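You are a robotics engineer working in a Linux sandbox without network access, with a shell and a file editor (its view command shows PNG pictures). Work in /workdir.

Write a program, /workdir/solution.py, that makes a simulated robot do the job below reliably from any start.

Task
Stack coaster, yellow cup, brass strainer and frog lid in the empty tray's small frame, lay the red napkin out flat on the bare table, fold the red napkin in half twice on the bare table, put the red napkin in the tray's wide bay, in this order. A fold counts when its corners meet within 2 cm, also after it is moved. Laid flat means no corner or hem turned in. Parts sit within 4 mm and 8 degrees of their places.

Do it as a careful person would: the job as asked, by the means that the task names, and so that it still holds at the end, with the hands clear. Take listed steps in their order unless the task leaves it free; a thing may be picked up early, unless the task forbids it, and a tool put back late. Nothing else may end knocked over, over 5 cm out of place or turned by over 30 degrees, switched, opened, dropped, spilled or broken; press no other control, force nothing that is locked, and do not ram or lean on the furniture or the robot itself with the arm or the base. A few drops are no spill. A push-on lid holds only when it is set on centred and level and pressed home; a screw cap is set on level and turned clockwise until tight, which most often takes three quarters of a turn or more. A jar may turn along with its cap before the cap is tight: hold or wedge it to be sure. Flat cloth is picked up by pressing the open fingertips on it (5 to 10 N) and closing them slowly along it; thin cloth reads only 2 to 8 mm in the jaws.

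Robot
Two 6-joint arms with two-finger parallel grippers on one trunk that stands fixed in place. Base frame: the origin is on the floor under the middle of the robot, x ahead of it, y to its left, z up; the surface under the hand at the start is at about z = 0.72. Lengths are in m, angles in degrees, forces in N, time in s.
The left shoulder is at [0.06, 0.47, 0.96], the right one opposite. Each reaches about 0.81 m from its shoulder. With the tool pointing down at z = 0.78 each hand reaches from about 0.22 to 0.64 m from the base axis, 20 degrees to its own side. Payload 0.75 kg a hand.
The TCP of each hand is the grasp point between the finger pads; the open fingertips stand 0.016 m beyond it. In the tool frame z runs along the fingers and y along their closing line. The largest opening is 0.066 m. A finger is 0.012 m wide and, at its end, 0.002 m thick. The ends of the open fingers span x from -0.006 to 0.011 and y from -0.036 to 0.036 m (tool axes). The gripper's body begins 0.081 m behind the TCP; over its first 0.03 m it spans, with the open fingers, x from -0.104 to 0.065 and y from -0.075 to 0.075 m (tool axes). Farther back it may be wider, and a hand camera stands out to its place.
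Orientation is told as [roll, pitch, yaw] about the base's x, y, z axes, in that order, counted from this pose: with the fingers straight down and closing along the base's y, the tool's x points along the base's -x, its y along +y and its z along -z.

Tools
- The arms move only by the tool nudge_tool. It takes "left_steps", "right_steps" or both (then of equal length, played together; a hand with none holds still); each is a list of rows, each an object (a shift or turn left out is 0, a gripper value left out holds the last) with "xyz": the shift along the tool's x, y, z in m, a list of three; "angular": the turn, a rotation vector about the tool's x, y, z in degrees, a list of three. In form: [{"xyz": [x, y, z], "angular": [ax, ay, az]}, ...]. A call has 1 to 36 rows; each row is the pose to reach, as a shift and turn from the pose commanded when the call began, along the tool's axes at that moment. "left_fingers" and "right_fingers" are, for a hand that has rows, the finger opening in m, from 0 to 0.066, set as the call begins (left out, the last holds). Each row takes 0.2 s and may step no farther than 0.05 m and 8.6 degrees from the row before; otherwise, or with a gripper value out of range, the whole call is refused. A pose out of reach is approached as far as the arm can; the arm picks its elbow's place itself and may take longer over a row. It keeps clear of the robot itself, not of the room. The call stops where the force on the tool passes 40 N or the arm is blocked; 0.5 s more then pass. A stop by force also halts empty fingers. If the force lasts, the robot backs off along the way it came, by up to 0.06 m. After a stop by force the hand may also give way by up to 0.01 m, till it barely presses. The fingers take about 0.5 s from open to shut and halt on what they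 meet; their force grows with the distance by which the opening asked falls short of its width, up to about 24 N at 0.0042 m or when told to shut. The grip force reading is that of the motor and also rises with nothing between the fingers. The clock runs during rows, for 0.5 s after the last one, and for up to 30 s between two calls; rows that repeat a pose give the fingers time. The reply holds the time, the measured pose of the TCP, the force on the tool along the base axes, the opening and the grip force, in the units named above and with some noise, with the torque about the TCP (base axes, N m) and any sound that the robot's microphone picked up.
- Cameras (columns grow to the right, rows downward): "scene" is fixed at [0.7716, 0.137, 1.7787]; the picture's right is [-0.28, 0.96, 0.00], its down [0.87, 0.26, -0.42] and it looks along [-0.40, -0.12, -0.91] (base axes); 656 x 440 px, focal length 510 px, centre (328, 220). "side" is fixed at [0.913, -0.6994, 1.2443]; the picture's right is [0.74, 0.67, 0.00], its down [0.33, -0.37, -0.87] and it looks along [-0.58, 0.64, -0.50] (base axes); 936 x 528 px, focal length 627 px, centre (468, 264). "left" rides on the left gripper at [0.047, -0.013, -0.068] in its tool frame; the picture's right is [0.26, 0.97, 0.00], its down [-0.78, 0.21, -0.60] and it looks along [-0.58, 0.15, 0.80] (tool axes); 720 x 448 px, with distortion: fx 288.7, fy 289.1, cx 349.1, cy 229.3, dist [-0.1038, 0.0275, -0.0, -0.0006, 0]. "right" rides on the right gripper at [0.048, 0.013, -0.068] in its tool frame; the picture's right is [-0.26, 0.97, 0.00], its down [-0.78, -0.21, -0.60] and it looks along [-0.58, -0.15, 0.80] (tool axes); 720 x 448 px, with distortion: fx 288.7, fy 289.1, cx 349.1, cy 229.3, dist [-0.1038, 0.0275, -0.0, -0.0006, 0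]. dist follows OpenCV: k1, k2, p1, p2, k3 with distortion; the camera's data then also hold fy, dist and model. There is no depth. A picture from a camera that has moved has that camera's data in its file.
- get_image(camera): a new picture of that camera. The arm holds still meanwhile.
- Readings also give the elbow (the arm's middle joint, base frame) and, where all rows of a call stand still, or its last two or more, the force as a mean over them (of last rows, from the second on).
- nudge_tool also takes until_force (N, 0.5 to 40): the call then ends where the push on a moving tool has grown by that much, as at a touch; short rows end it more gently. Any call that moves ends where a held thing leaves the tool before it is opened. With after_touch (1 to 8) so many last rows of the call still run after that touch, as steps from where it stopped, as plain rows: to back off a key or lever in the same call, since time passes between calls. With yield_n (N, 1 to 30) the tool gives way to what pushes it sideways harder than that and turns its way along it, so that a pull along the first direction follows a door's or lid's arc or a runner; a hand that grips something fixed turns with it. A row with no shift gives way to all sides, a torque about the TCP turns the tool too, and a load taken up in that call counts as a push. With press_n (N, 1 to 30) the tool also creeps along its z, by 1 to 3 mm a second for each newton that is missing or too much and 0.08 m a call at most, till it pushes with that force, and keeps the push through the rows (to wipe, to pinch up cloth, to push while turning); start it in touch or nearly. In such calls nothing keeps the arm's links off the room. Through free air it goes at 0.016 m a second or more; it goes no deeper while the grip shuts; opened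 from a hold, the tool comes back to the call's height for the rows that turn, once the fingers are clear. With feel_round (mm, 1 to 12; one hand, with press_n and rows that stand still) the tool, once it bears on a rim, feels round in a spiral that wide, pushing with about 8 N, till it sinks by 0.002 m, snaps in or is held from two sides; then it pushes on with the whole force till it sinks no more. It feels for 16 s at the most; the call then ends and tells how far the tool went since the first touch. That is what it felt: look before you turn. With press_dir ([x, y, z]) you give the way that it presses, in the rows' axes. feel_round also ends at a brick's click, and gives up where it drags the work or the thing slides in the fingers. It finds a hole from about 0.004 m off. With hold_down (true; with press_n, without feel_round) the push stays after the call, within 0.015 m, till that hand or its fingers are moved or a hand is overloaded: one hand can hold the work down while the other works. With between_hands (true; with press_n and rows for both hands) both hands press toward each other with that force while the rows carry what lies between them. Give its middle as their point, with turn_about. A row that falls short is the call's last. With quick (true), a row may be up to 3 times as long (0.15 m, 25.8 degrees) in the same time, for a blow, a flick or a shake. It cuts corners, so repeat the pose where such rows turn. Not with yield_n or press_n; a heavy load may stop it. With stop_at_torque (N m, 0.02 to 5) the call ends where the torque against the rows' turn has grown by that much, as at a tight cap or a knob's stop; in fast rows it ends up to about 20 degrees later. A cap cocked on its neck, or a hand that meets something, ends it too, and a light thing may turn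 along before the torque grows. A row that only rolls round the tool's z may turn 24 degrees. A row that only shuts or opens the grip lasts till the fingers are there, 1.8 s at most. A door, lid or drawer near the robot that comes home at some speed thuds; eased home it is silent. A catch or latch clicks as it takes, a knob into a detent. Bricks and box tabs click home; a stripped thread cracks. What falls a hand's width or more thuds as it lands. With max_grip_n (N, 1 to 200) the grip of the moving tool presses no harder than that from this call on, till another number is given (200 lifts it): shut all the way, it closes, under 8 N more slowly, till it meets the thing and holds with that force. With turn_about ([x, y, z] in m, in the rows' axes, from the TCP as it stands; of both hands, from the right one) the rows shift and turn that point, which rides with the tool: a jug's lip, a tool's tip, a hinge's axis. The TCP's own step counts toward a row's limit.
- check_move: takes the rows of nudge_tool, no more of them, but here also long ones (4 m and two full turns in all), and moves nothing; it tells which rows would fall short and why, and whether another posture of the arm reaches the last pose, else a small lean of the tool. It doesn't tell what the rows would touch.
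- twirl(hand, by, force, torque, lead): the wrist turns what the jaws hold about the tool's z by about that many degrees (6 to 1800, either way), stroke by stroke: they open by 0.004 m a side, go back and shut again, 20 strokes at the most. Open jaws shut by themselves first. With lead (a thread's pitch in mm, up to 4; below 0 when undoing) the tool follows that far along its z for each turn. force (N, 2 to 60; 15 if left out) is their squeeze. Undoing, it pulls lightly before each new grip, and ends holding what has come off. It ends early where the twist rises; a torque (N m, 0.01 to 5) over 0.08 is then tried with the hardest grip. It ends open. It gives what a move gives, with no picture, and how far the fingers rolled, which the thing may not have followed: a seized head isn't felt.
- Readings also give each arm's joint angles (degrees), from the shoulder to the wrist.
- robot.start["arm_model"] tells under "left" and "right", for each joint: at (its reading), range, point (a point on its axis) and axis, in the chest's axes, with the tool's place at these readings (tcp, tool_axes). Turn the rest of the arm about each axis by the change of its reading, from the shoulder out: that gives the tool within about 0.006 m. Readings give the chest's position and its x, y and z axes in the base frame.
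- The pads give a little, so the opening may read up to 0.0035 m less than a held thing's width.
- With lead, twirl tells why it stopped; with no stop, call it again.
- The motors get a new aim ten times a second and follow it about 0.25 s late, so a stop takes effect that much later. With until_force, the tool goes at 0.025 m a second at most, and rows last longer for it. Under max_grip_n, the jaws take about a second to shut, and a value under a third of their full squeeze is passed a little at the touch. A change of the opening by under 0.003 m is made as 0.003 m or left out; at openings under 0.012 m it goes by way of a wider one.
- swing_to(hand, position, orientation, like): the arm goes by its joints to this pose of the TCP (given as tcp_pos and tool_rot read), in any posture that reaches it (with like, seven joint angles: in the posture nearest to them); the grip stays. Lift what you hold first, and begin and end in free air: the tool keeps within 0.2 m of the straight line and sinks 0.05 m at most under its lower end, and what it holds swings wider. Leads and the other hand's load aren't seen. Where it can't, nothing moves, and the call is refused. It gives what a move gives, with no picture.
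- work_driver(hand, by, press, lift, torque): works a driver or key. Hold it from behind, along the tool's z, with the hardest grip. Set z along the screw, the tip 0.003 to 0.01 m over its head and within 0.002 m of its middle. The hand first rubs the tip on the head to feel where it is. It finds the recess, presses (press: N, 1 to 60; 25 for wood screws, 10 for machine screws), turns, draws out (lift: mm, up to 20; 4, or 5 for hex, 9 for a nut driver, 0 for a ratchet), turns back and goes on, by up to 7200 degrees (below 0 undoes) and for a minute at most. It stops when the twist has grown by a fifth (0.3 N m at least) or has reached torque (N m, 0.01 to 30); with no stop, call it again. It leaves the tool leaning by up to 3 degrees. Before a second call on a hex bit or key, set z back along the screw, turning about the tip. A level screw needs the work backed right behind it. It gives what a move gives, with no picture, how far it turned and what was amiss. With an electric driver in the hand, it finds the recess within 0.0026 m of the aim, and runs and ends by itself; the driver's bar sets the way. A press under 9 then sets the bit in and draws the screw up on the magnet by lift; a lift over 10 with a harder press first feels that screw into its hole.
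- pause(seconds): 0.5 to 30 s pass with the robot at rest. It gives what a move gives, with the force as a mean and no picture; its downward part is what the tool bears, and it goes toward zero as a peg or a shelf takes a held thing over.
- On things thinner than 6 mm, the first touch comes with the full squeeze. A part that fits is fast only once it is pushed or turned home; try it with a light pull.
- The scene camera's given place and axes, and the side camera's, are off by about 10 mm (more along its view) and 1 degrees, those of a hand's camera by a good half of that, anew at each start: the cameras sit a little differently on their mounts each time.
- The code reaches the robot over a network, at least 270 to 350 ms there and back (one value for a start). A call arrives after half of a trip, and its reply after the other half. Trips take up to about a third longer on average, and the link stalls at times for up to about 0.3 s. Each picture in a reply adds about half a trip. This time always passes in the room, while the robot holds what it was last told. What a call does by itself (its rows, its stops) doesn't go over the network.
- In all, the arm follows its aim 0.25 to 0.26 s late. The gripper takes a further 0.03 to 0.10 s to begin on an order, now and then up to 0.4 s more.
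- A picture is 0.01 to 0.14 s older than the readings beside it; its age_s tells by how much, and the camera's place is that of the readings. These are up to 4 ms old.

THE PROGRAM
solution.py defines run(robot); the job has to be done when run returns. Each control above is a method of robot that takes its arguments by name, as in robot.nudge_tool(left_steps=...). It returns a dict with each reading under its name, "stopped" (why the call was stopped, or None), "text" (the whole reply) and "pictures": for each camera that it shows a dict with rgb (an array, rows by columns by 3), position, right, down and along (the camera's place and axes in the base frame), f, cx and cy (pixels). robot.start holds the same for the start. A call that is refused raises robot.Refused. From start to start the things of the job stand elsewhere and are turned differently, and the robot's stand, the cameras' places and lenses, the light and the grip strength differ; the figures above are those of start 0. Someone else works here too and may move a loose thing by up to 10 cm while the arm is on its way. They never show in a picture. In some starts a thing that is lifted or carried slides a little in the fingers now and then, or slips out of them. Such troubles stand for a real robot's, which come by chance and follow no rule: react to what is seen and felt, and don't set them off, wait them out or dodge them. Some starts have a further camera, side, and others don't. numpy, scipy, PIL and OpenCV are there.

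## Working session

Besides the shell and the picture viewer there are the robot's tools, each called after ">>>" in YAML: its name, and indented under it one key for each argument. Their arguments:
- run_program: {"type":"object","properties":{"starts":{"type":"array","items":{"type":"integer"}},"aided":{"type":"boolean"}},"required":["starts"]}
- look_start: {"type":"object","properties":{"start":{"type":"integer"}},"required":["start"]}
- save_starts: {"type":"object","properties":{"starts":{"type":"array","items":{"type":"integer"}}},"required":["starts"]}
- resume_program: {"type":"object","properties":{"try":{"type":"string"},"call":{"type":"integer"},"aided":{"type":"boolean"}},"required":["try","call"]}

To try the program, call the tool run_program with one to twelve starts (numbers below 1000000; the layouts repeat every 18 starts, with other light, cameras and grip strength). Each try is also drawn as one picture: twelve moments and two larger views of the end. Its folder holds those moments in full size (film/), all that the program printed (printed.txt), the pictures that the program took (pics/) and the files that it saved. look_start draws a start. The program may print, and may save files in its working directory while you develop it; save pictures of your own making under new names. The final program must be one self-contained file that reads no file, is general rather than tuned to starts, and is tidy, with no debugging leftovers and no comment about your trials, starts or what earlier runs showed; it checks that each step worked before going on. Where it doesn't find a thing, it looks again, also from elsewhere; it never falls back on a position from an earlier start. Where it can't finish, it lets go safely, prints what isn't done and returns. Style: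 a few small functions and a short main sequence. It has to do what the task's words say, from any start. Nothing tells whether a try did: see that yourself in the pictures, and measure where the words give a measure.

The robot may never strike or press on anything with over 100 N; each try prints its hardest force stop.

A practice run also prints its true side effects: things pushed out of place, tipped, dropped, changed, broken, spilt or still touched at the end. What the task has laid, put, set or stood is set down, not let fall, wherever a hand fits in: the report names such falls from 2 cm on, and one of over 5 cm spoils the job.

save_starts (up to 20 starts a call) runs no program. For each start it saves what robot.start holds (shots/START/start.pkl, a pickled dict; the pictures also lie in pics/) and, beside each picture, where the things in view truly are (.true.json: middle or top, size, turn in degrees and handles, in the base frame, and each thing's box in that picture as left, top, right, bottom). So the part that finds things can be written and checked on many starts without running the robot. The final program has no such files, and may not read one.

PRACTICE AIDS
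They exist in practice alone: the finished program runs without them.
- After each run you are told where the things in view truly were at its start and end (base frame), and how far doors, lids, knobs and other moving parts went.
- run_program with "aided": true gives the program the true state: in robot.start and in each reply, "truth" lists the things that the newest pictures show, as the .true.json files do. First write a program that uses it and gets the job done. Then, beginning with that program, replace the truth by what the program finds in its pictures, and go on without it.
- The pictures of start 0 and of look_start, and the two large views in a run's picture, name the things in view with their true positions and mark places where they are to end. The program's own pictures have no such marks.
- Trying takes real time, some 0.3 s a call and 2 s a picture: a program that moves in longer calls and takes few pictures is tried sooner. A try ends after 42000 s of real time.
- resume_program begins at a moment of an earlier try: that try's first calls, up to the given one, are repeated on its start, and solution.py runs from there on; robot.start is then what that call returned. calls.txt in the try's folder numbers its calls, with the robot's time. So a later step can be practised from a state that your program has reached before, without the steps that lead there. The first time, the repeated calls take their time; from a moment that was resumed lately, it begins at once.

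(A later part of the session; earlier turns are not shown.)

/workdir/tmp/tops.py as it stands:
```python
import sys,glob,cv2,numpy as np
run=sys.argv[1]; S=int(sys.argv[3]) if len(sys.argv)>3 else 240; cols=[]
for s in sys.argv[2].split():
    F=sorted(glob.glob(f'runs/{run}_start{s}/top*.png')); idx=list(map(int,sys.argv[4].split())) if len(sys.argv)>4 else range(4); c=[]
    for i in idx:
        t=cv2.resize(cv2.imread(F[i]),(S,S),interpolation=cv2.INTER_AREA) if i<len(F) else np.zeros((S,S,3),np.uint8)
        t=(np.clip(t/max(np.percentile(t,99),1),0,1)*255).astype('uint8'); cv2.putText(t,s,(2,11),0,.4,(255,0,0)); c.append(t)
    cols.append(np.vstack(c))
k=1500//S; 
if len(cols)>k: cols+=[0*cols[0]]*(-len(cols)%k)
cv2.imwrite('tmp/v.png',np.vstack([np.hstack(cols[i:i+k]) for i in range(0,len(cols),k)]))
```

View /workdir/tmp/v.png

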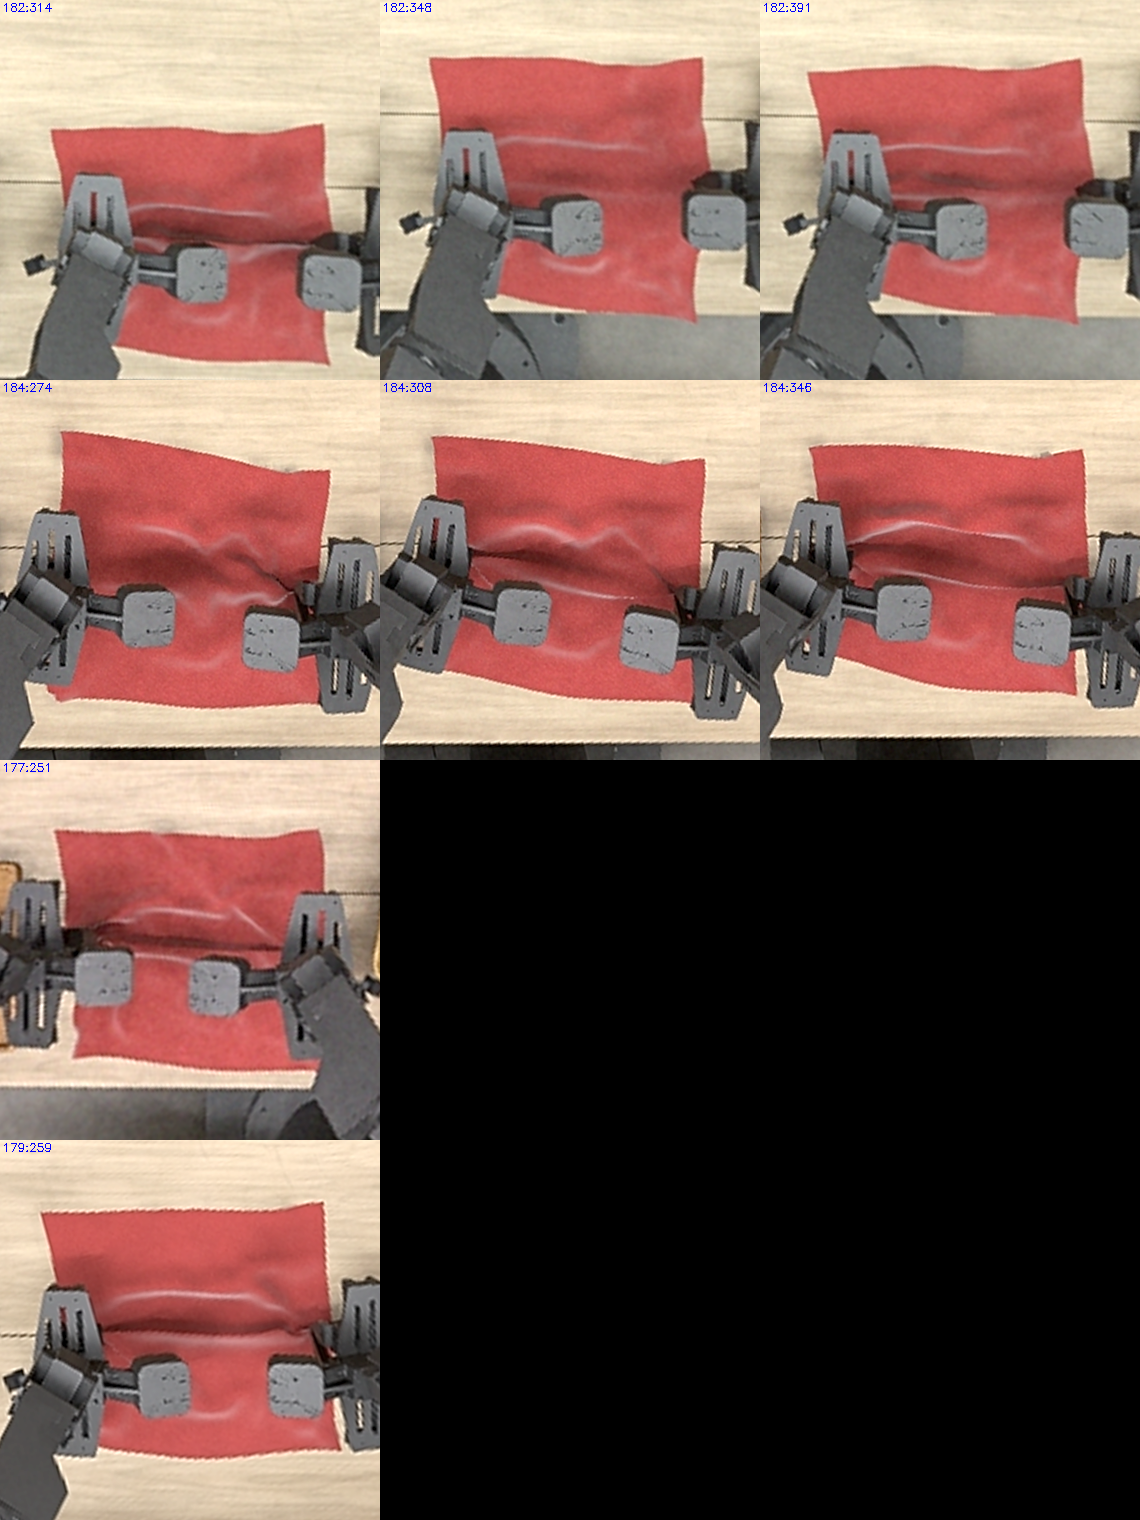

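```bash
cd /workdir; for s in 178 180 175 181; do echo == $s; grep -E '^RES +(F1|end|crease|pinched|sight|slide|taken|far|off|F2|room|tow|carry|STOW|Trouble)' runs/216_start$s/dev.txt | cut -c5-250; done
```

```text
== 178
F1 True T-B left [10, 18, 4] right [15, 21, 1]
end 1 [402, -177] 88 [[277, -6, 1], [295, -15, 5], [23, -21, 2], [2, -7, 1]]
 crease [-8, 115]
 pinched 0.0021 hd-92 t37>-83 [10, 103, 8] moved [[-9, 3, 0], [-12, 7, 0]]
 sight ([-15, -15], [[31, -3, 2], [7, 14, 1]])
 slide hd-44 t52>93 [97, 48, -27] [-6, 101, 18] [[26, -2, 2], [4, 11, 1]]
 slide hd-44 t52>93 [101, 46, -27] [25, 102, 6] [[24, -1, 2], [3, 11, 1]]
 slide hd-1 t50>94 [84, 46, -39] [29, 17, 14] [[34, 3, 30], [17, 12, 35]]
 taken True [0.002, 0.0018] [[-12, 4, -6], [-1, 2, -23]] [30, 17, 100, 16]
 sight ([-73, -7], [[3, 6, 2], [-16, 0, 6]])
 far [433, 76] c [[-3, 6, 2], [16, 0, 6], [-245, 8, 77], [-254, 25, 83]] tips [[-239, 126, 39], [-243, 20, 69]] ['hd-91 t45>-55', 'hd5 t52>82'] [0.0021, 0.0018]
 sight ([-12, 2], [[13, 5, 1], [-6, 0, 6]])
 far [431, 88] c [[-13, 5, 1], [6, 0, 6], [-228, -1, 109], [-237, 16, 114]] tips [[-244, 104, 40], [-226, 11, 99]] ['hd-89 t45>-53', 'hd10 t51>80'] [0.002, 0.0018]
 sight ([0, 0], [[12, 6, 1], [-8, 3, 4]])
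 far [430, 88] c [[-12, 6, 1], [8, 3, 4], [-204, -8, 118], [-212, 9, 122]] tips [[-238, 86, 43], [-202, 3, 108]] ['hd-88 t45>-52', 'hd13 t49>78'] [0.002, 0.0018]
 far [430, 88] c [[-7, 9, 1], [12, 8, 4], [-182, -18, 121], [-190, 0, 125]] tips [[-233, 70, 48], [-181, -7, 111]] ['hd-86 t46>-50', 'hd14 t47>75'] [0.002, 0.0018]
 off [422, 91] [[-1, -10, 1], [1, 10, 6], [38, -183, 15], [32, -262, 1]] tip [29, -179, 122]
 off [422, 91] [[-1, -10, 1], [1, 10, 6], [38, -183, 15], [32, -262, 1]] tip [32, -129, 142]
F2 False 3D 273 xy 273 [[-19, 101, 1], [-17, 121, 6], [20, -72, 15], [14, -151, 1]]
Trouble F2
== 180
F1 True T-B left [8, 5, 4] right [8, 9, 4]
end 1 [453, -103] 91 [[269, 0, 2], [274, -8, 6], [-1, -5, 7], [-10, 3, 3]]
 crease [-27, 133]
 pinched 0.0019 hd-89 t26>-76 [-8, 130, 8] moved [[-5, 9, 0], [-3, 6, 1]]
 sight ([-13, 0], [[11, 0, 8], [4, 4, 4]])
 slide hd-23 t59>110 [82, 58, -26] [-6, 105, 16] [[0, 4, 7], [-7, 8, 4]]
 slide hd-22 t59>110 [84, 56, -25] [27, 105, 6] [[0, 5, 7], [-8, 9, 4]]
 slide hd0 t53>97 [82, 46, -33] [28, 21, 3] [[11, -1, 26], [5, 3, 27]]
 taken True [0.0019, 0.0019] [[-15, 5, -28], [-11, 3, -34]] [29, 21, 108, 32]
 sight ([-20, -52], [[2, 9, 2], [-1, 0, 6]])
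 far [501, 35] c [[-2, 9, 2], [1, 0, 6], [-209, 65, 100], [-215, 71, 102]] tips [[-194, 173, 72], [-192, 73, 75]] ['hd-37 t38>-38', 'hd1 t45>76'] [0.0019, 0.0019]
 sight ([-12, 4], [[3, 6, 1], [-2, -2, 6]])
 far [497, 46] c [[-3, 6, 1], [2, -2, 6], [-111, 10, 105], [-115, 16, 110]] tips [[-92, 116, 92], [-102, 20, 76]] ['hd6 t32>-35', 'hd0 t28>69'] [0.0019, 0.0019]
 sight ([-2, 0], [[3, 7, 2], [-2, 0, 8]])
 far [497, 48] c [[-3, 7, 2], [2, 0, 8], [-49, 9, 58], [-52, 16, 63]] tips [[-30, 124, 39], [-47, 18, 27]] ['hd43 t32>-36', 'hd0 t18>54'] [0.0019, 0.0019]
 far [497, 48] c [[-6, 6, 2], [-1, -1, 10], [-45, 10, 46], [-48, 16, 50]] tips [[-21, 123, 16], [-43, 17, 15]] ['hd49 t32>-33', 'hd0 t17>45'] [0.0019, 0.0019]
 off [494, 45] [[-3, -3, 2], [3, 3, 10], [-19, -36, 43], [-17, -54, 40]] tip [-7, -45, 15]
 off [494, 46] [[-3, -3, 1], [3, 3, 7], [-21, 12, 1], [-18, 11, 5]] tip [-5, -1, 20]
F2 True 3D 26 xy 25 [[7, -9, 1], [13, -3, 7], [-11, 6, 1], [-8, 5, 5]]
 tow [415, -45] [0, -17] [[496, 28], [490, 22], [475, 36], [473, 38]]
room 3D 25 xy 25 [[7, -9, 1], [13, -3, 7], [-11, 7, 1], [-9, 5, 5]] [97, -289, 4]
end -1 [492, 23] -93 [[2, 2, 1], [-5, -4, 7], [-14, 20, 1], [-12, 18, 5]]
 crease [-9, 138]
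 pinched 0.0086 hd87 t22>70 [23, 126, 3] moved [[1, -1, 0], [0, -1, 0], [1, -3, 0], [1, -1, 0]]
 sight ([-16, -4], [[18, 5, 1], [11, -1, 7], [3, 20, 1], [3, 26, 4]])
 slide hd20 t65>-125 [71, 76, -5] [-8, 114, 16] [[18, 5, 1], [11, -1, 7], [2, 19, 1], [3, 26, 2]]
 slide hd22 t65>-124 [73, 74, 0] [34, 114, 7] [[18, 5, 1], [11, -1, 6], [2, 20, 1], [3, 27, 3]]
 slide hd-2 t54>-99 [71, 50, -13] [38, 31, 4] [[58, -46, 1], [55, -55, 7], [14, 1, 19], [12, 16, 26]]
 taken True [0.0024, 0.0084] [[-80, 4, 12], [-87, 2, 6], [-24, 5, -33], [-6, 1, -38]] [39, 31, 98, 34]
end -1 [549, -19] -111 [[3, 1, 1], [-5, -4, 5], [-26, 71, 15], [-23, 83, 22]]
 crease [3, 199]
 pinched 0.0016 hd69 t22>53 [38, 195, 3] moved [[9, 3, 0], [7, 4, -1], [-4, 22, -10], [-5, 23, -14]]
 sight ([-4, 2], [[16, 2, 1], [6, -3, 4]])
 slide hd4 t62>-127 [67, 77, -11] [-9, 167, 16] [[16, 2, 1], [6, -3, 4], [-24, 98, 2], [-22, 109, 3]]
 slide hd5 t62>-127 [68, 74, -7] [34, 169, 5] [[17, 1, 1], [6, -3, 4], [-20, 109, 3], [-16, 119, 4]]
 slide hd-21 t59>-92 [75, 47, -21] [34, 29, 5] [[78, -31, 1], [75, -41, 5], [-10, 81, 2], [-18, 92, 1]]
 taken False [0.0, 0.0016] [[-38, 5, 59], [-48, 5, 57], [48, 53, -46], [56, 57, -55]] False
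end -1 [503, 22] -81 [[127, -26, 1], [127, -36, 4], [-7, 24, 1], [-17, 28, 2]]
 crease [-58, 155]
 pinched 0.0 hd-261 t21>82 [-25, 148, 3] moved [[0, 1, 0], [1, 0, 0], [-6, -7, 0], [-7, -3, 1]]
 taken False [0.0659, 0.0] [[-21, -103, 141], [-31, -106, 139], [22, 19, 73], [30, 28, 66]] False
STOW 3D 161 xy 161 [[32, -68, 1], [44, -67, 4], [-34, 64, 1], [-43, 70, 3]] box [-40, -491] [173, -311] (0.35, 0.746)
Trouble cannot pick up the folded napkin
== 175
F1 True T-B left [3, 14, 0] right [6, 14, 5]
end 1 [409, -10] 88 [[272, -6, 1], [286, -8, 1], [15, -14, 6], [1, -8, 1]]
 crease [-16, 124]
 pinched 0.0025 hd-93 t22>-76 [0, 116, 4] moved [[-6, 8, 0], [-2, 3, 0]]
 sight ([-7, -5], [[11, 10, 4], [6, -1, 1]])
 slide hd-26 t59>107 [88, 49, -21] [-6, 100, 17] [[5, 10, 4], [0, -2, 1]]
 slide hd-26 t59>107 [89, 47, -18] [27, 100, 7] [[4, 10, 4], [-1, -2, 1]]
 slide hd-3 t53>94 [83, 37, -26] [28, 22, 1] [[12, 5, 23], [6, -5, 24]]
 taken True [0.002, 0.002] [[-7, 4, -27], [-15, 0, -36]] [29, 22, 99, 36]
 sight ([-16, -31], [[-1, 0, 1], [-11, -5, 1]])
 far [455, 58] c [[1, 0, 1], [11, -5, 1], [-204, 52, 99], [-213, 49, 104]] tips [[-193, 147, 72], [-188, 54, 76]] ['hd-36 t33>-35', 'hd0 t44>76'] [0.002, 0.002]
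 sight ([-7, 0], [[3, 0, 1], [-8, -4, 1]])
 far [455, 65] c [[-3, 0, 1], [8, -4, 1], [-109, 18, 99], [-117, 16, 106]] tips [[-90, 114, 92], [-102, 21, 72]] ['hd5 t32>-35', 'hd-0 t28>69'] [0.0018, 0.002]
 sight ([-3, 2], [[5, -1, 1], [-6, -4, 1]])
 far [453, 68] c [[-5, -1, 1], [6, -4, 1], [-54, 16, 54], [-60, 13, 63]] tips [[-31, 112, 37], [-52, 17, 26]] ['hd42 t33>-34', 'hd0 t17>54'] [0.0018, 0.002]
 far [453, 68] c [[-5, -1, 1], [8, -3, 1], [-47, 18, 41], [-53, 15, 51]] tips [[-20, 115, 15], [-46, 19, 13]] ['hd49 t30>-32', 'hd-0 t15>48'] [0.0018, 0.002]
 off [455, 70] [[-1, -7, 1], [1, 6, 1], [-37, -34, 36], [-11, -44, 44]] tip [-19, -49, 13]
 off [455, 70] [[-1, -7, 1], [1, 6, 1], [-17, -2, 5], [-5, -3, 8]] tip [-17, -6, 17]
F2 True 3D 20 xy 19 [[5, -6, 1], [7, 7, 1], [-11, -1, 5], [1, -2, 8]]
room 3D 20 xy 19 [[5, -6, 1], [7, 7, 1], [-11, -1, 5], [1, -2, 8]] [64, -352, 4]
end -1 [452, 70] -95 [[7, -3, 1], [-6, -4, 1], [3, 13, 5], [3, 1, 8]]
 crease [5, 137]
 pinched 0.002 hd85 t22>69 [38, 129, 8] moved [[-1, 6, 0], [-2, 6, 0], [-1, 6, -2], [-19, 27, -3]]
 sight ([-14, 4], [[21, -1, 1], [7, -1, 1], [18, 17, 2], [2, 27, 3]])
 slide hd21 t58>-101 [88, 51, -37] [-9, 104, 16] [[21, 2, 1], [8, 3, 1], [19, 22, 2], [2, 29, 5]]
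 slide hd21 t58>-101 [93, 48, -36] [33, 106, 6] [[21, 4, 1], [7, 4, 2], [17, 24, 2], [-1, 32, 6]]
 slide hd-5 t57>-101 [79, 50, -36] [34, 27, 2] [[28, -2, 1], [16, -6, 15], [24, 15, 14], [10, 24, 24]]
 taken True [0.0025, 0.002] [[-24, 9, -12], [-26, -2, -26], [-7, -1, -15], [4, -1, -32]] [35, 27, 99, 32]
 carry up 0.0025 hd-5 t30>-5 [-31, -367, 187] [[-25, 9, -11], [-26, -5, -26], [-8, -1, -14], [4, 1, -29]]
 carry lay 0.0025 hd0 t30>-7 [-4, -29, 157] [[-23, 7, -12], [-24, -6, -26], [-6, -3, -15], [5, 0, -31]]
 carry lay 0.0025 hd-1 t31>-64 [22, 29, 101] [[-25, 3, -11], [-25, -7, -26], [-6, -4, -15], [4, -3, -31]]
 carry lay 0.0025 hd-0 t42>-72 [44, 74, 26] [[-25, 2, -10], [-24, -5, -24], [-5, -5, -12], [6, -4, -29]]
 off [455, 528] [[1, -3, 7], [-1, 3, 8], [-19, -17, 10], [-33, -4, 15]] tip [-35, -2, 63]
STOW 3D 33 xy 33 [[13, 2, 7], [12, 8, 8], [-6, -12, 10], [-20, 1, 15]] box [-64, -91] [85, 67] (0.27, 0.75)
== 181
 tow [299, 52] [20, 35] [[373, 143], [275, 98], [470, -81], [501, 125]]
F1 True T-B left [7, 9, 3] right [9, 12, 3]
end 1 [434, -112] 87 [[279, 0, 3], [289, -7, 6], [13, -10, 7], [0, -1, 4]]
 crease [-11, 123]
 pinched 0.0078 hd-94 t21>-77 [9, 116, 5] moved [[-3, 7, -1], [-3, 6, -1]]
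 sight ([-6, -11], [[15, 5, 7], [4, 12, 4]])
 slide hd-24 t52>108 [77, 52, -21] [-6, 106, 18] [[12, 5, 6], [2, 12, 4]]
 slide hd-24 t52>108 [78, 52, -19] [28, 108, 6] [[9, 6, 5], [-1, 12, 3]]
 slide hd-4 t45>94 [71, 42, -25] [27, 21, 2] [[17, 5, 25], [12, 4, 27]]
 taken True [0.0019, 0.0019] [[-11, 3, -23], [-12, 2, -29]] [28, 21, 106, 31]
 sight ([-32, -30], [[8, 10, 3], [0, 4, 7]])
 far [485, 50] c [[-8, 10, 3], [0, 4, 7], [-219, 46, 95], [-225, 46, 97]] tips [[-207, 150, 71], [-203, 51, 73]] ['hd-37 t38>-38', 'hd-0 t44>76'] [0.0019, 0.0019]
 sight ([-1, 2], [[7, 9, 3], [-1, 3, 6]])
 far [484, 51] c [[-7, 9, 3], [1, 3, 6], [-101, 13, 102], [-106, 13, 105]] tips [[-83, 119, 93], [-92, 21, 77]] ['hd6 t32>-35', 'hd0 t28>69'] [0.0019, 0.0019]
 sight ([0, -1], [[6, 11, 3], [-1, 5, 6]])
 far [485, 51] c [[-6, 11, 3], [1, 5, 6], [-48, 12, 54], [-51, 12, 59]] tips [[-27, 122, 39], [-45, 20, 27]] ['hd42 t32>-36', 'hd0 t17>54'] [0.0019, 0.0019]
 far [485, 51] c [[-6, 10, 2], [1, 4, 5], [-44, 9, 42], [-47, 9, 47]] tips [[-21, 119, 18], [-42, 16, 15]] ['hd49 t32>-33', 'hd0 t15>48'] [0.0019, 0.0019]
 off [478, 48] [[-3, -4, 3], [3, 4, 6], [-7, -48, 40], [-8, -56, 39]] tip [-4, -42, 15]
 off [478, 48] [[-3, -4, 1], [3, 4, 1], [1, 11, 1], [-3, 8, 11]] tip [-5, 0, 17]
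F2 True 3D 15 xy 15 [[-3, -9, 1], [4, -1, 1], [2, 6, 1], [-3, 3, 11]]
 tow [398, -41] [0, -35] [[478, 11], [472, 4], [472, 16], [476, 18]]
room 3D 14 xy 14 [[-3, -8, 1], [4, -1, 2], [2, 6, 1], [-3, 4, 3]] [87, -310, 2]
end -1 [477, 13] -97 [[10, 3, 1], [2, -2, 2], [-5, 1, 1], [-2, 5, 3]]
 crease [-4, 135]
 pinched 0.0027 hd83 t22>67 [26, 123, 5] moved [[6, 1, 0], [7, 1, -1], [7, -1, 0], [4, 4, 0]]
 sight ([-4, -2], [[21, 7, 1], [14, 2, 1], [7, 3, 1], [8, 11, 4]])
 slide hd18 t62>-112 [81, 61, -17] [-8, 106, 18] [[17, 10, 1], [9, 3, 1], [3, 6, 1], [4, 12, 5]]
 slide hd19 t62>-112 [81, 59, -12] [34, 108, 5] [[16, 11, 1], [9, 4, 1], [3, 6, 1], [3, 13, 5]]
 slide hd-6 t57>-86 [97, 36, -37] [37, 33, 1] [[22, 3, 9], [16, -3, 12], [8, 1, 14], [12, 6, 23]]
 taken True [0.0027, 0.0027] [[-28, 1, -13], [-35, 2, -20], [-33, 3, -27], [-29, -3, -26]] [39, 33, 93, 37]
 carry up 0.0027 hd-7 t30>-6 [-3, -333, 183] [[-31, -1, -15], [-37, -2, -22], [-35, -1, -30], [-30, -4, -27]]
 carry lay 0.0027 hd0 t30>-7 [-5, -30, 157] [[-32, -2, -16], [-39, -1, -23], [-36, 0, -30], [-32, -4, -27]]
 carry lay 0.0027 hd0 t31>-63 [21, 30, 102] [[-31, -2, -15], [-37, -3, -22], [-35, -1, -29], [-32, -6, -26]]
 carry lay 0.0027 hd1 t42>-71 [43, 74, 26] [[-32, -2, -15], [-38, -1, -22], [-36, 0, -29], [-32, -6, -27]]
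 off [459, 431] [[-3, -4, 7], [3, 4, 7], [2, 3, 9], [1, -5, 11]] tip [-39, -3, 63]
STOW 3D 9 xy 8 [[-3, -3, 7], [2, 4, 7], [1, 3, 9], [0, -4, 11]] box [-79, -78] [74, 88] (0.25, 0.757)
```

```bash
cd /workdir; python3 tmp/tops.py 216 '178 180 175 181' 330 '0 1 2 3'
```

```text
(no output)
```

View /workdir/tmp/v.png

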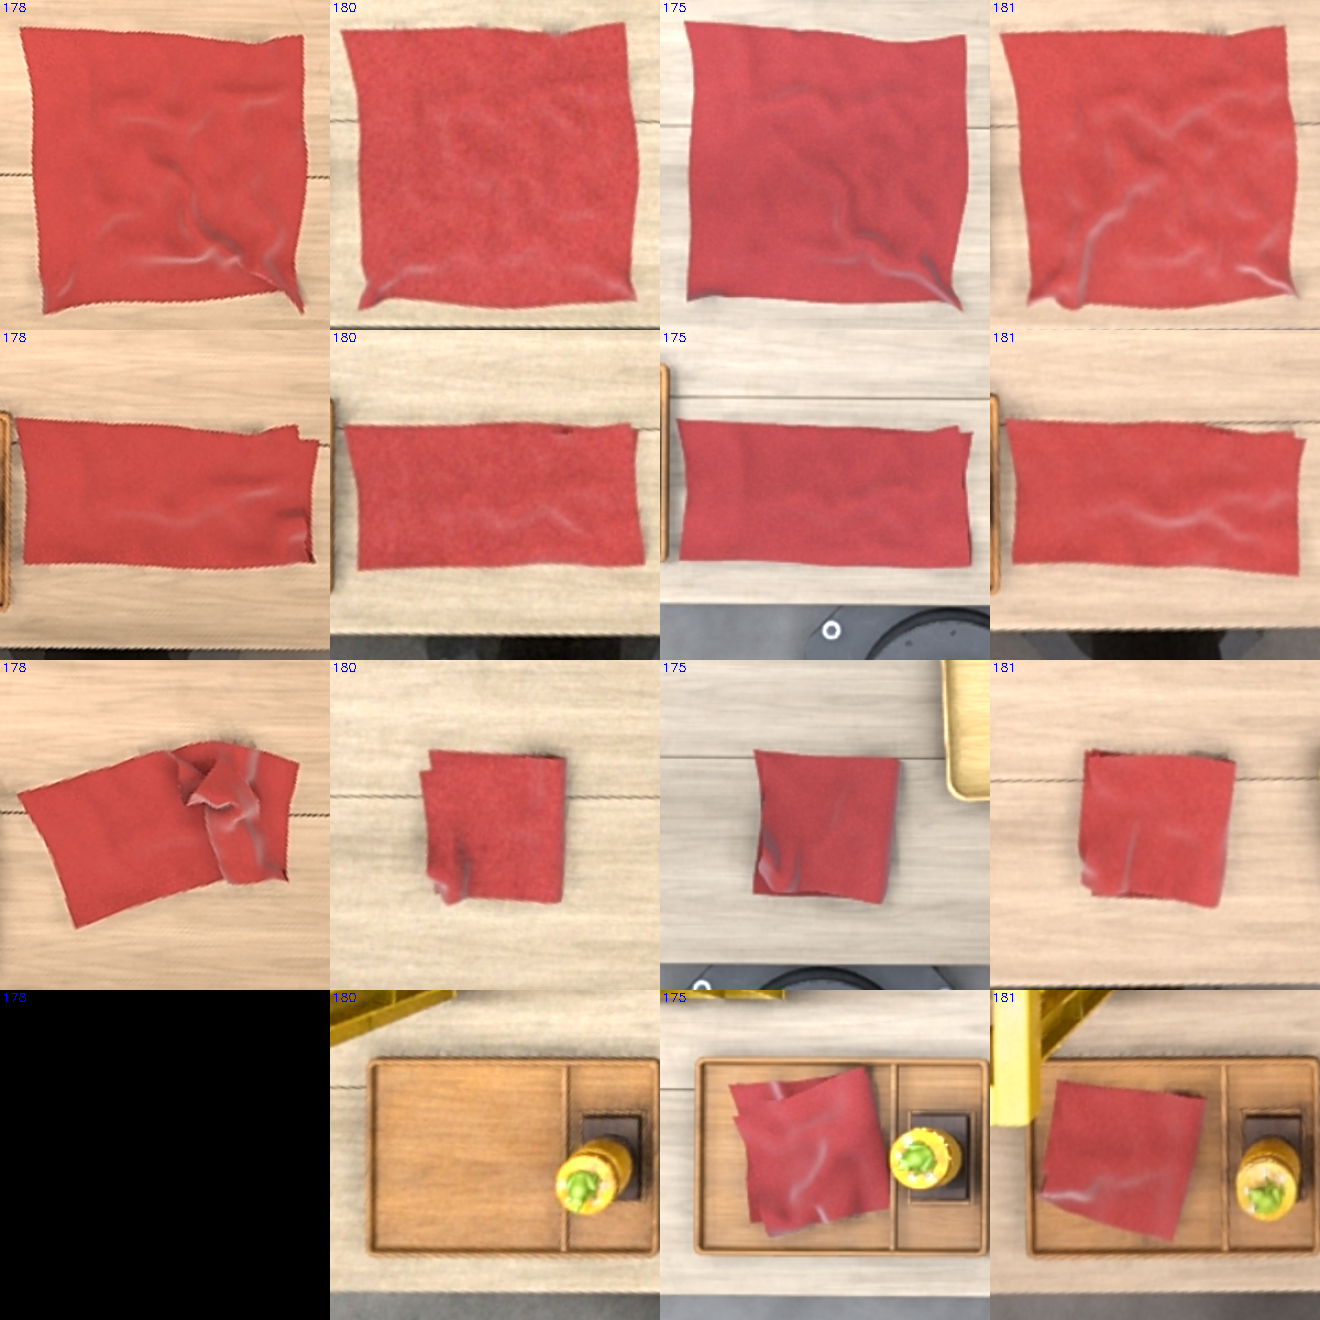

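```bash
cd /workdir; cat > tmp/st2.py <<'E'
import sys,glob,re,ast
import numpy as np
lo=int(sys.argv[1])
def arr(s): return np.array(ast.literal_eval(s))
for d in sorted(glob.glob('runs/*')):
    n=int(d.split('/')[1].split('_')[0])
    if n<lo: continue
    try: L=open(d+'/dev.txt').read().split('\n')
    except: continue
    out=[]
    for l in L:
        m=re.match(r'RES F1 (\w+) T-B left (\[.*?\]) right (\[.*?\])',l)
        if m: out.append('F1 %3d %3d |%3d %3d'%(*arr(m[2])[:2],*arr(m[3])[:2]))
        m=re.match(r'RES (F2|STOW) .*?xy (\d+) (\[\[.*?\]\])',l)
        if m:
            c=arr(m[3]); out.append('%s %3s b(%d,%d) t(%d,%d) T-B(%d,%d)'%(m[1],m[2],*(c[1]-c[0])[:2],*(c[2]-c[3])[:2],*(c[2:].mean(0)-c[:2].mean(0))[:2]))
    if out: print(d[5:].replace('_start',' '),'  '.join(out))
E
python3 tmp/st2.py 194
```

```text
194 77 F2  50 b(9,6) t(-1,-3) T-B(40,-25)
195 77 F2  29 b(11,4) t(-3,2) T-B(22,-3)  STOW 202 b(-15,-32) t(4,-8) T-B(189,-50)
196 77 F2  15 b(11,2) t(-4,7) T-B(0,-9)
197 77 STOW  93 b(6,36) t(16,19) T-B(66,25)
198 77 STOW  26 b(-4,8) t(-9,1) T-B(16,-8)
199 77 STOW  27 b(0,10) t(9,6) T-B(-19,12)
200 77 STOW  16 b(6,6) t(-3,9) T-B(-8,-5)
201 77 F2  17 b(12,5) t(-3,2) T-B(4,10)  STOW 232 b(43,54) t(10,-7) T-B(186,-115)
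202 77 STOW   8 b(3,-1) t(5,-2) T-B(-1,6)
203 79 F1  -5  14 | 10  13
203 80 F1  -1  -7 |  3  -7
203 82 F1   3  12 |  5  13  F2 282 b(4,12) t(6,13) T-B(2,-269)
203 86 F1   2  10 |  2   7  F2  72 b(4,10) t(27,-4) T-B(-26,-56)  STOW 239 b(1,3) t(50,43) T-B(-178,147)
203 88 F1   9 -11 |  0  -4  F2 174 b(18,-17) t(104,116) T-B(-28,-92)  STOW 236 b(-54,174) t(115,-199) T-B(93,49)
204 103 F1   1 -23 |-20 -20  F2  40 b(-2,-24) t(-21,31) T-B(-6,9)  STOW  33 b(-26,6) t(26,16) T-B(-2,19)
204 105 F1 219 -26 |259 -33
204 106 F1  -2  -7 |  6  -1  F2  53 b(0,-5) t(-7,27) T-B(34,-21)  STOW 225 b(-48,102) t(92,-119) T-B(107,-29)
204 111 F1  -1 -17 |-10 -15
204 90 F1  -6 -12 |  3  -1  F2  22 b(-7,-14) t(5,2) T-B(12,-14)  STOW  52 b(-19,8) t(-6,-3) T-B(-39,-8)
204 91 F1   1  -9 |  6  -4  F2  25 b(4,-9) t(-8,17) T-B(2,11)  STOW 240 b(-16,12) t(-36,68) T-B(-183,79)
204 92 F1  36 -31 | -9 -31
205 90 F2  35 b(-5,-14) t(0,16) T-B(7,19)
206 86 F2  10 b(4,8) t(-2,5) T-B(2,-3)
207 82 F2 280 b(3,9) t(-24,9) T-B(-8,-271)
208 119 F1   5   4 |  2  10  F2  37 b(5,4) t(-10,-3) T-B(-5,-31)  STOW  58 b(3,2) t(-10,1) T-B(-31,44)
208 120 F1  28   0 |  0  -2  F2  96 b(18,-12) t(-81,-30) T-B(-42,-20)  STOW 251 b(-53,4) t(90,-33) T-B(-38,207)
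209 86 F2  15 b(2,10) t(-3,2) T-B(-8,-7)  STOW  31 b(8,-1) t(7,-4) T-B(-15,19)
210 86 F2  17 b(5,9) t(-1,1) T-B(10,7)  STOW 180 b(-20,162) t(1,2) T-B(-41,92)
211 86 STOW  18 b(-1,9) t(2,6) T-B(15,-2)
212 86 F2  13 b(3,9) t(-12,5) T-B(-3,1)  STOW  17 b(-1,9) t(-8,10) T-B(-11,-2)
213 135 F1 -14  33 | 17  36  F2  42 b(-19,33) t(-12,-10) T-B(-21,9)  STOW  63 b(-61,17) t(-9,-4) T-B(25,28)
213 137 F1  -3  30 |  3  23  F2  35 b(-4,30) t(0,-15) T-B(22,6)  STOW  32 b(-18,27) t(6,-8) T-B(8,11)
213 138 F1  12   9 | 10  16  F2  17 b(12,7) t(-4,3) T-B(8,6)  STOW  10 b(7,8) t(2,2) T-B(1,0)
213 139 F1   7  11 | 10  12  F2 126 b(5,6) t(-126,3) T-B(-59,-4)  STOW 226 b(18,-141) t(-27,-48) T-B(-47,127)
213 143 F1   6   6 | 11  15  F2  12 b(7,8) t(-2,3) T-B(7,2)  STOW  14 b(-1,12) t(0,5) T-B(3,-6)
214 132 F1 272  -9 |258   3
214 134 F1 274   0 |260  11
214 146 F1  -1  25 | 13  27  F2  36 b(-3,23) t(-5,-15) T-B(-1,-17)  STOW 247 b(29,30) t(3,-13) T-B(78,208)
215 157 F1  28  16 | 11  -5  F2  49 b(49,7) t(-4,15) T-B(17,-12)  STOW  42 b(27,24) t(-2,19) T-B(-23,-2)
215 158 F1  23  26 |  6  14  F2  33 b(25,22) t(-15,5) T-B(1,3)  STOW  28 b(24,15) t(-13,11) T-B(-7,3)
215 160 F1  36  12 |  2  -8  F2  39 b(37,10) t(-2,14) T-B(19,-2)  STOW  42 b(22,15) t(-5,20) T-B(22,-20)
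215 161 F1   8   6 |  9  12  F2  17 b(9,4) t(-9,4) T-B(8,-2)  STOW  12 b(7,4) t(3,4) T-B(1,-8)
215 162 F1   7   7 |  6  12  F2   9 b(6,8) t(-8,2) T-B(-2,1)  STOW  13 b(1,9) t(-2,4) T-B(-5,-6)
215 163 F1   5   4 |  1   7  F2   7 b(5,5) t(-3,3) T-B(0,3)  STOW   9 b(0,8) t(1,6) T-B(-4,-2)
215 164 F1  23  20 |  0   9  F2  38 b(20,26) t(-7,5) T-B(8,19)  STOW  29 b(10,27) t(-2,6) T-B(0,12)
215 166 F1  24  14 |  6   9  F2  26 b(21,9) t(-19,8) T-B(-7,0)  STOW  25 b(14,10) t(-14,10) T-B(-12,-6)
215 173 F1  10   8 |  9  11  F2  12 b(7,10) t(2,3) T-B(4,2)  STOW  11 b(3,9) t(4,4) T-B(-1,-3)
216 175 F1   3  14 |  6  14  F2  19 b(2,13) t(-12,1) T-B(-11,-2)  STOW  33 b(-1,6) t(14,-13) T-B(-25,-10)
216 177 F1 -32  20 |  4  36  F2 142 b(-35,35) t(-95,-80) T-B(-25,-73)  STOW 232 b(-70,-145) t(-68,-90) T-B(74,65)
216 178 F1  10  18 | 15  21  F2 273 b(2,20) t(6,79) T-B(35,-222)
216 179 F1 197 109 | -2   2  F2 230 b(169,157) t(-7,7) T-B(93,55)
216 180 F1   8   5 |  8   9  F2  25 b(6,6) t(-3,1) T-B(-19,11)  STOW 161 b(12,1) t(9,-6) T-B(-76,134)
216 181 F1   7   9 |  9  12  F2  15 b(7,8) t(5,3) T-B(-1,9)  STOW   8 b(5,7) t(1,7) T-B(1,-1)
216 182 F1 241  24 |265  16
216 184 F1  26  34 | 43  24  F2 102 b(37,29) t(34,88) T-B(-12,-32)  STOW 255 b(35,164) t(99,81) T-B(-11,126)
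216 185 F1  24  19 |  6  14  F2  32 b(31,11) t(-3,-6) T-B(5,0)  STOW  22 b(16,12) t(15,-8) T-B(-1,-12)
```

```bash
cd /workdir; ls bak | tail -5; diff <(sed -n '/^# -* the first fold/,/^# -* the second/p' runs/215_start161/solution.py) <(sed -n '/^# -* the first fold/,/^# -* the second/p' runs/216_start181/solution.py); for d in runs/213_start{138,139,143} runs/215_start{161,162,163,173} runs/216_start{175,178,180,181,185}; do echo $d; grep -E '^RES +(laid|before|pinch |hang|F1)' $d/dev.txt | cut -c5-150; done; grep -n "o1'\]=" dev/log3.py | head
```

```text
src_213
src_214
src_215
src_216
x41_190.py
10c10
< DRAW = [(.21, .15, 10), (.21, .125, 10), (.16, .095, 10), (.11, .08, 15), (.055, .055, 25), (0, .02, 35)]
---
> DRAW = [(.215, .15, 10), (.21, .128, 10), (.16, .105, 12), (.11, .083, 17), (.055, .055, 25), (0, .02, 35)]
48c48
<     middle = np.mean(ends, 0) - along * .001
---
>     middle = (np.mean(ends, 0) - along * .004 + ends[1] - along * .137) / 2
121,123c121,123
<         drawn = [way * ((new - old - drift) @ along + .002) for old, new, way in ends if old is not None and new is not None]
<         DBG('drawn', arm, drawn)
<         even = drawn and np.ptp(drawn) < .013 and abs(np.mean(drawn) - .014) < .008
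---
>         near, far = (.012 if old is None or new is None else way * ((new - old - drift) @ along + .002) for old, new, way in ends)
>         DBG('drawn', arm, [near, far])
>         even = .003 < near < .023 and .004 < far < .032 and -.02 < near - far < .011
187a188
>     DBG('hang')
runs/213_start138
laid [1, 2, 3, 0] [276, 248, 266, 255] [355, 384] [1, 9, 1, 7] (0.88, 0.739)
 before [-136, 139, -129, 136]
pinch [2.1, 2.1] hand [1, 2] moved [16, -13, 16, -11] now [-121, 125, -115, 123]
F1 True T-B left [12, 9, 6] right [10, 16, 0]
runs/213_start139
laid [1, 2, 3, 0] [272, 265, 254, 275] [371, 382] [6, 20, 6, 3] (0.9, 0.74)
 before [-136, 136, -126, 128]
pinch [1.7, 0.0] hand [2, 2] moved [21, -15, -11, -11] now [-116, 120, -139, 115]
 before [-131, 130, -124, 127]
pinch [5.2, 2.1] hand [2, 1] moved [12, -10, 6, -5] now [-121, 119, -120, 122]
 before [-130, 130, -125, 129]
pinch [1.8, 1.8] hand [-2, 0] moved [9, -12, 5, -8] now [-120, 120, -120, 122]
F1 True T-B left [7, 11, 2] right [10, 12, 6]
runs/213_start143
laid [1, 2, 3, 0] [272, 266, 263, 268] [374, 382] [4, 16, 3, 15] (0.9, 0.738)
 before [-133, 139, -127, 136]
pinch [1.6, 1.8] hand [2, 1] moved [19, -11, 10, -11] now [-116, 126, -118, 124]
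F1 True T-B left [6, 6, 11] right [11, 15, 3]
runs/215_start161
laid [1, 2, 3, 0] [271, 260, 260, 270] [373, 378] [2, 6, 6, 7] (0.92, 0.738)
 before [-136, 135, -129, 131]
pinch [4.2, 1.9] hand [0, 1] moved [13, -15, 5, -10] now [-123, 120, -125, 120]
 before [-132, 132, -127, 132]
pinch [1.9, 1.6] hand [1, 2] moved [12, -10, 9, -7] now [-122, 121, -120, 122]
F1 True T-B left [8, 6, 7] right [9, 12, 5]
runs/215_start162
laid [1, 2, 3, 0] [268, 265, 267, 274] [369, 390] [1, 9, 4, 4] (0.91, 0.733)
 before [-131, 136, -130, 137]
pinch [1.7, 1.7] hand [0, 1] moved [10, -13, 12, -12] now [-122, 123, -119, 123]
F1 True T-B left [7, 7, 5] right [6, 12, 3]
runs/215_start163
laid [1, 2, 3, 0] [266, 269, 262, 273] [371, 386] [1, 9, 7, 6] (0.93, 0.735)
 before [-132, 134, -131, 131]
pinch [4.8, 1.8] hand [-1, 3] moved [15, -16, 9, -10] now [-117, 119, -125, 118]
F1 True T-B left [5, 4, 4] right [1, 7, 5]
runs/215_start173
laid [1, 2, 3, 0] [270, 267, 256, 275] [372, 383] [2, 10, 2, 3] (0.9, 0.74)
 before [-132, 138, -125, 131]
pinch [1.7, 3.2] hand [2, -1] moved [15, -10, 1, -24] now [-119, 127, -123, 108]
 before [-131, 138, -116, 124]
pinch [2.0, 4.3] hand [1, -1] moved [13, -13, 7, -2] now [-120, 123, -107, 123]
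 before [-131, 137, -124, 132]
pinch [2.0, 1.7] hand [0, 3] moved [12, -15, 9, -2] now [-119, 123, -117, 127]
F1 True T-B left [10, 8, 3] right [9, 11, 2]
runs/216_start175
laid [1, 2, 3, 0] [269, 262, 266, 270] [368, 387] [20, 10, 1, 2] (0.9, 0.74)
 before [-130, 138, -126, 140]
pinch [1.8, 1.8] hand [0, 0] moved [18, -16, 8, -12] now [-112, 121, -118, 128]
 hang T-B [[29, 16], [29, 10]] y [10, 26, -11, -1] x [-18, 11, -7, 22] z [29, 27, 33, 34] [244]
F1 True T-B left [3, 14, 0] right [6, 14, 5]
runs/216_start178
laid [1, 2, 3, 0] [277, 248, 267, 273] [367, 386] [1, 16, 2, 6] (0.89, 0.738)
 before [-136, 139, -127, 140]
pinch [2.2, 1.7] hand [1, 0] moved [18, -15, 16, -14] now [-119, 124, -110, 126]
 hang T-B [[6, 24], [6, 25]] y [17, 41, -20, 5] x [-2, 4, -6, 0] z [34, 37, 36, 25] [237]
F1 True T-B left [10, 18, 4] right [15, 21, 1]
runs/216_start180
laid [1, 2, 3, 0] [268, 267, 270, 273] [374, 388] [10, 1, 4, 7] (0.95, 0.732)
 before [-130, 137, -132, 138]
pinch [1.9, 1.9] hand [0, 1] moved [13, -14, 13, -11] now [-117, 123, -120, 126]
 hang T-B [[23, 8], [22, 6]] y [16, 24, -8, -2] x [-11, 12, -16, 6] z [30, 30, 31, 28] [248]
F1 True T-B left [8, 5, 4] right [8, 9, 4]
runs/216_start181
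laid [1, 2, 3, 0] [266, 263, 263, 273] [368, 385] [1, 5, 4, 5] (0.92, 0.735)
 before [-132, 134, -131, 132]
pinch [1.6, 1.9] hand [1, 3] moved [12, -13, 9, -10] now [-120, 120, -125, 119]
 hang T-B [[15, 7], [23, 11]] y [1, 8, -14, -3] x [4, 19, -10, 13] z [31, 31, 30, 31] [261]
F1 True T-B left [7, 9, 3] right [9, 12, 3]
runs/216_start185
laid [3, 0, 1, 2] [265, 256, 250, 263] [354, 376] [14, 1, 9, 9] (0.92, 0.735)
 before [-129, 136, -127, 123]
pinch [1.8, 1.6] hand [0, 1] moved [21, -22, 3, -16] now [-108, 114, -125, 106]
 hang T-B [[35, 25], [22, 11]] y [-4, 21, -20, -9] x [-19, 16, -16, 6] z [42, 45, 46, 49] [232]
F1 True T-B left [24, 19, 5] right [6, 14, 6]
25:    r=HAS['ol'].corners(); c=tc(False); o=[nearest(c,p) for p in r]; HAS['o1']=[o[k] for k in (0,3,1,2)]; c=c[o]
```

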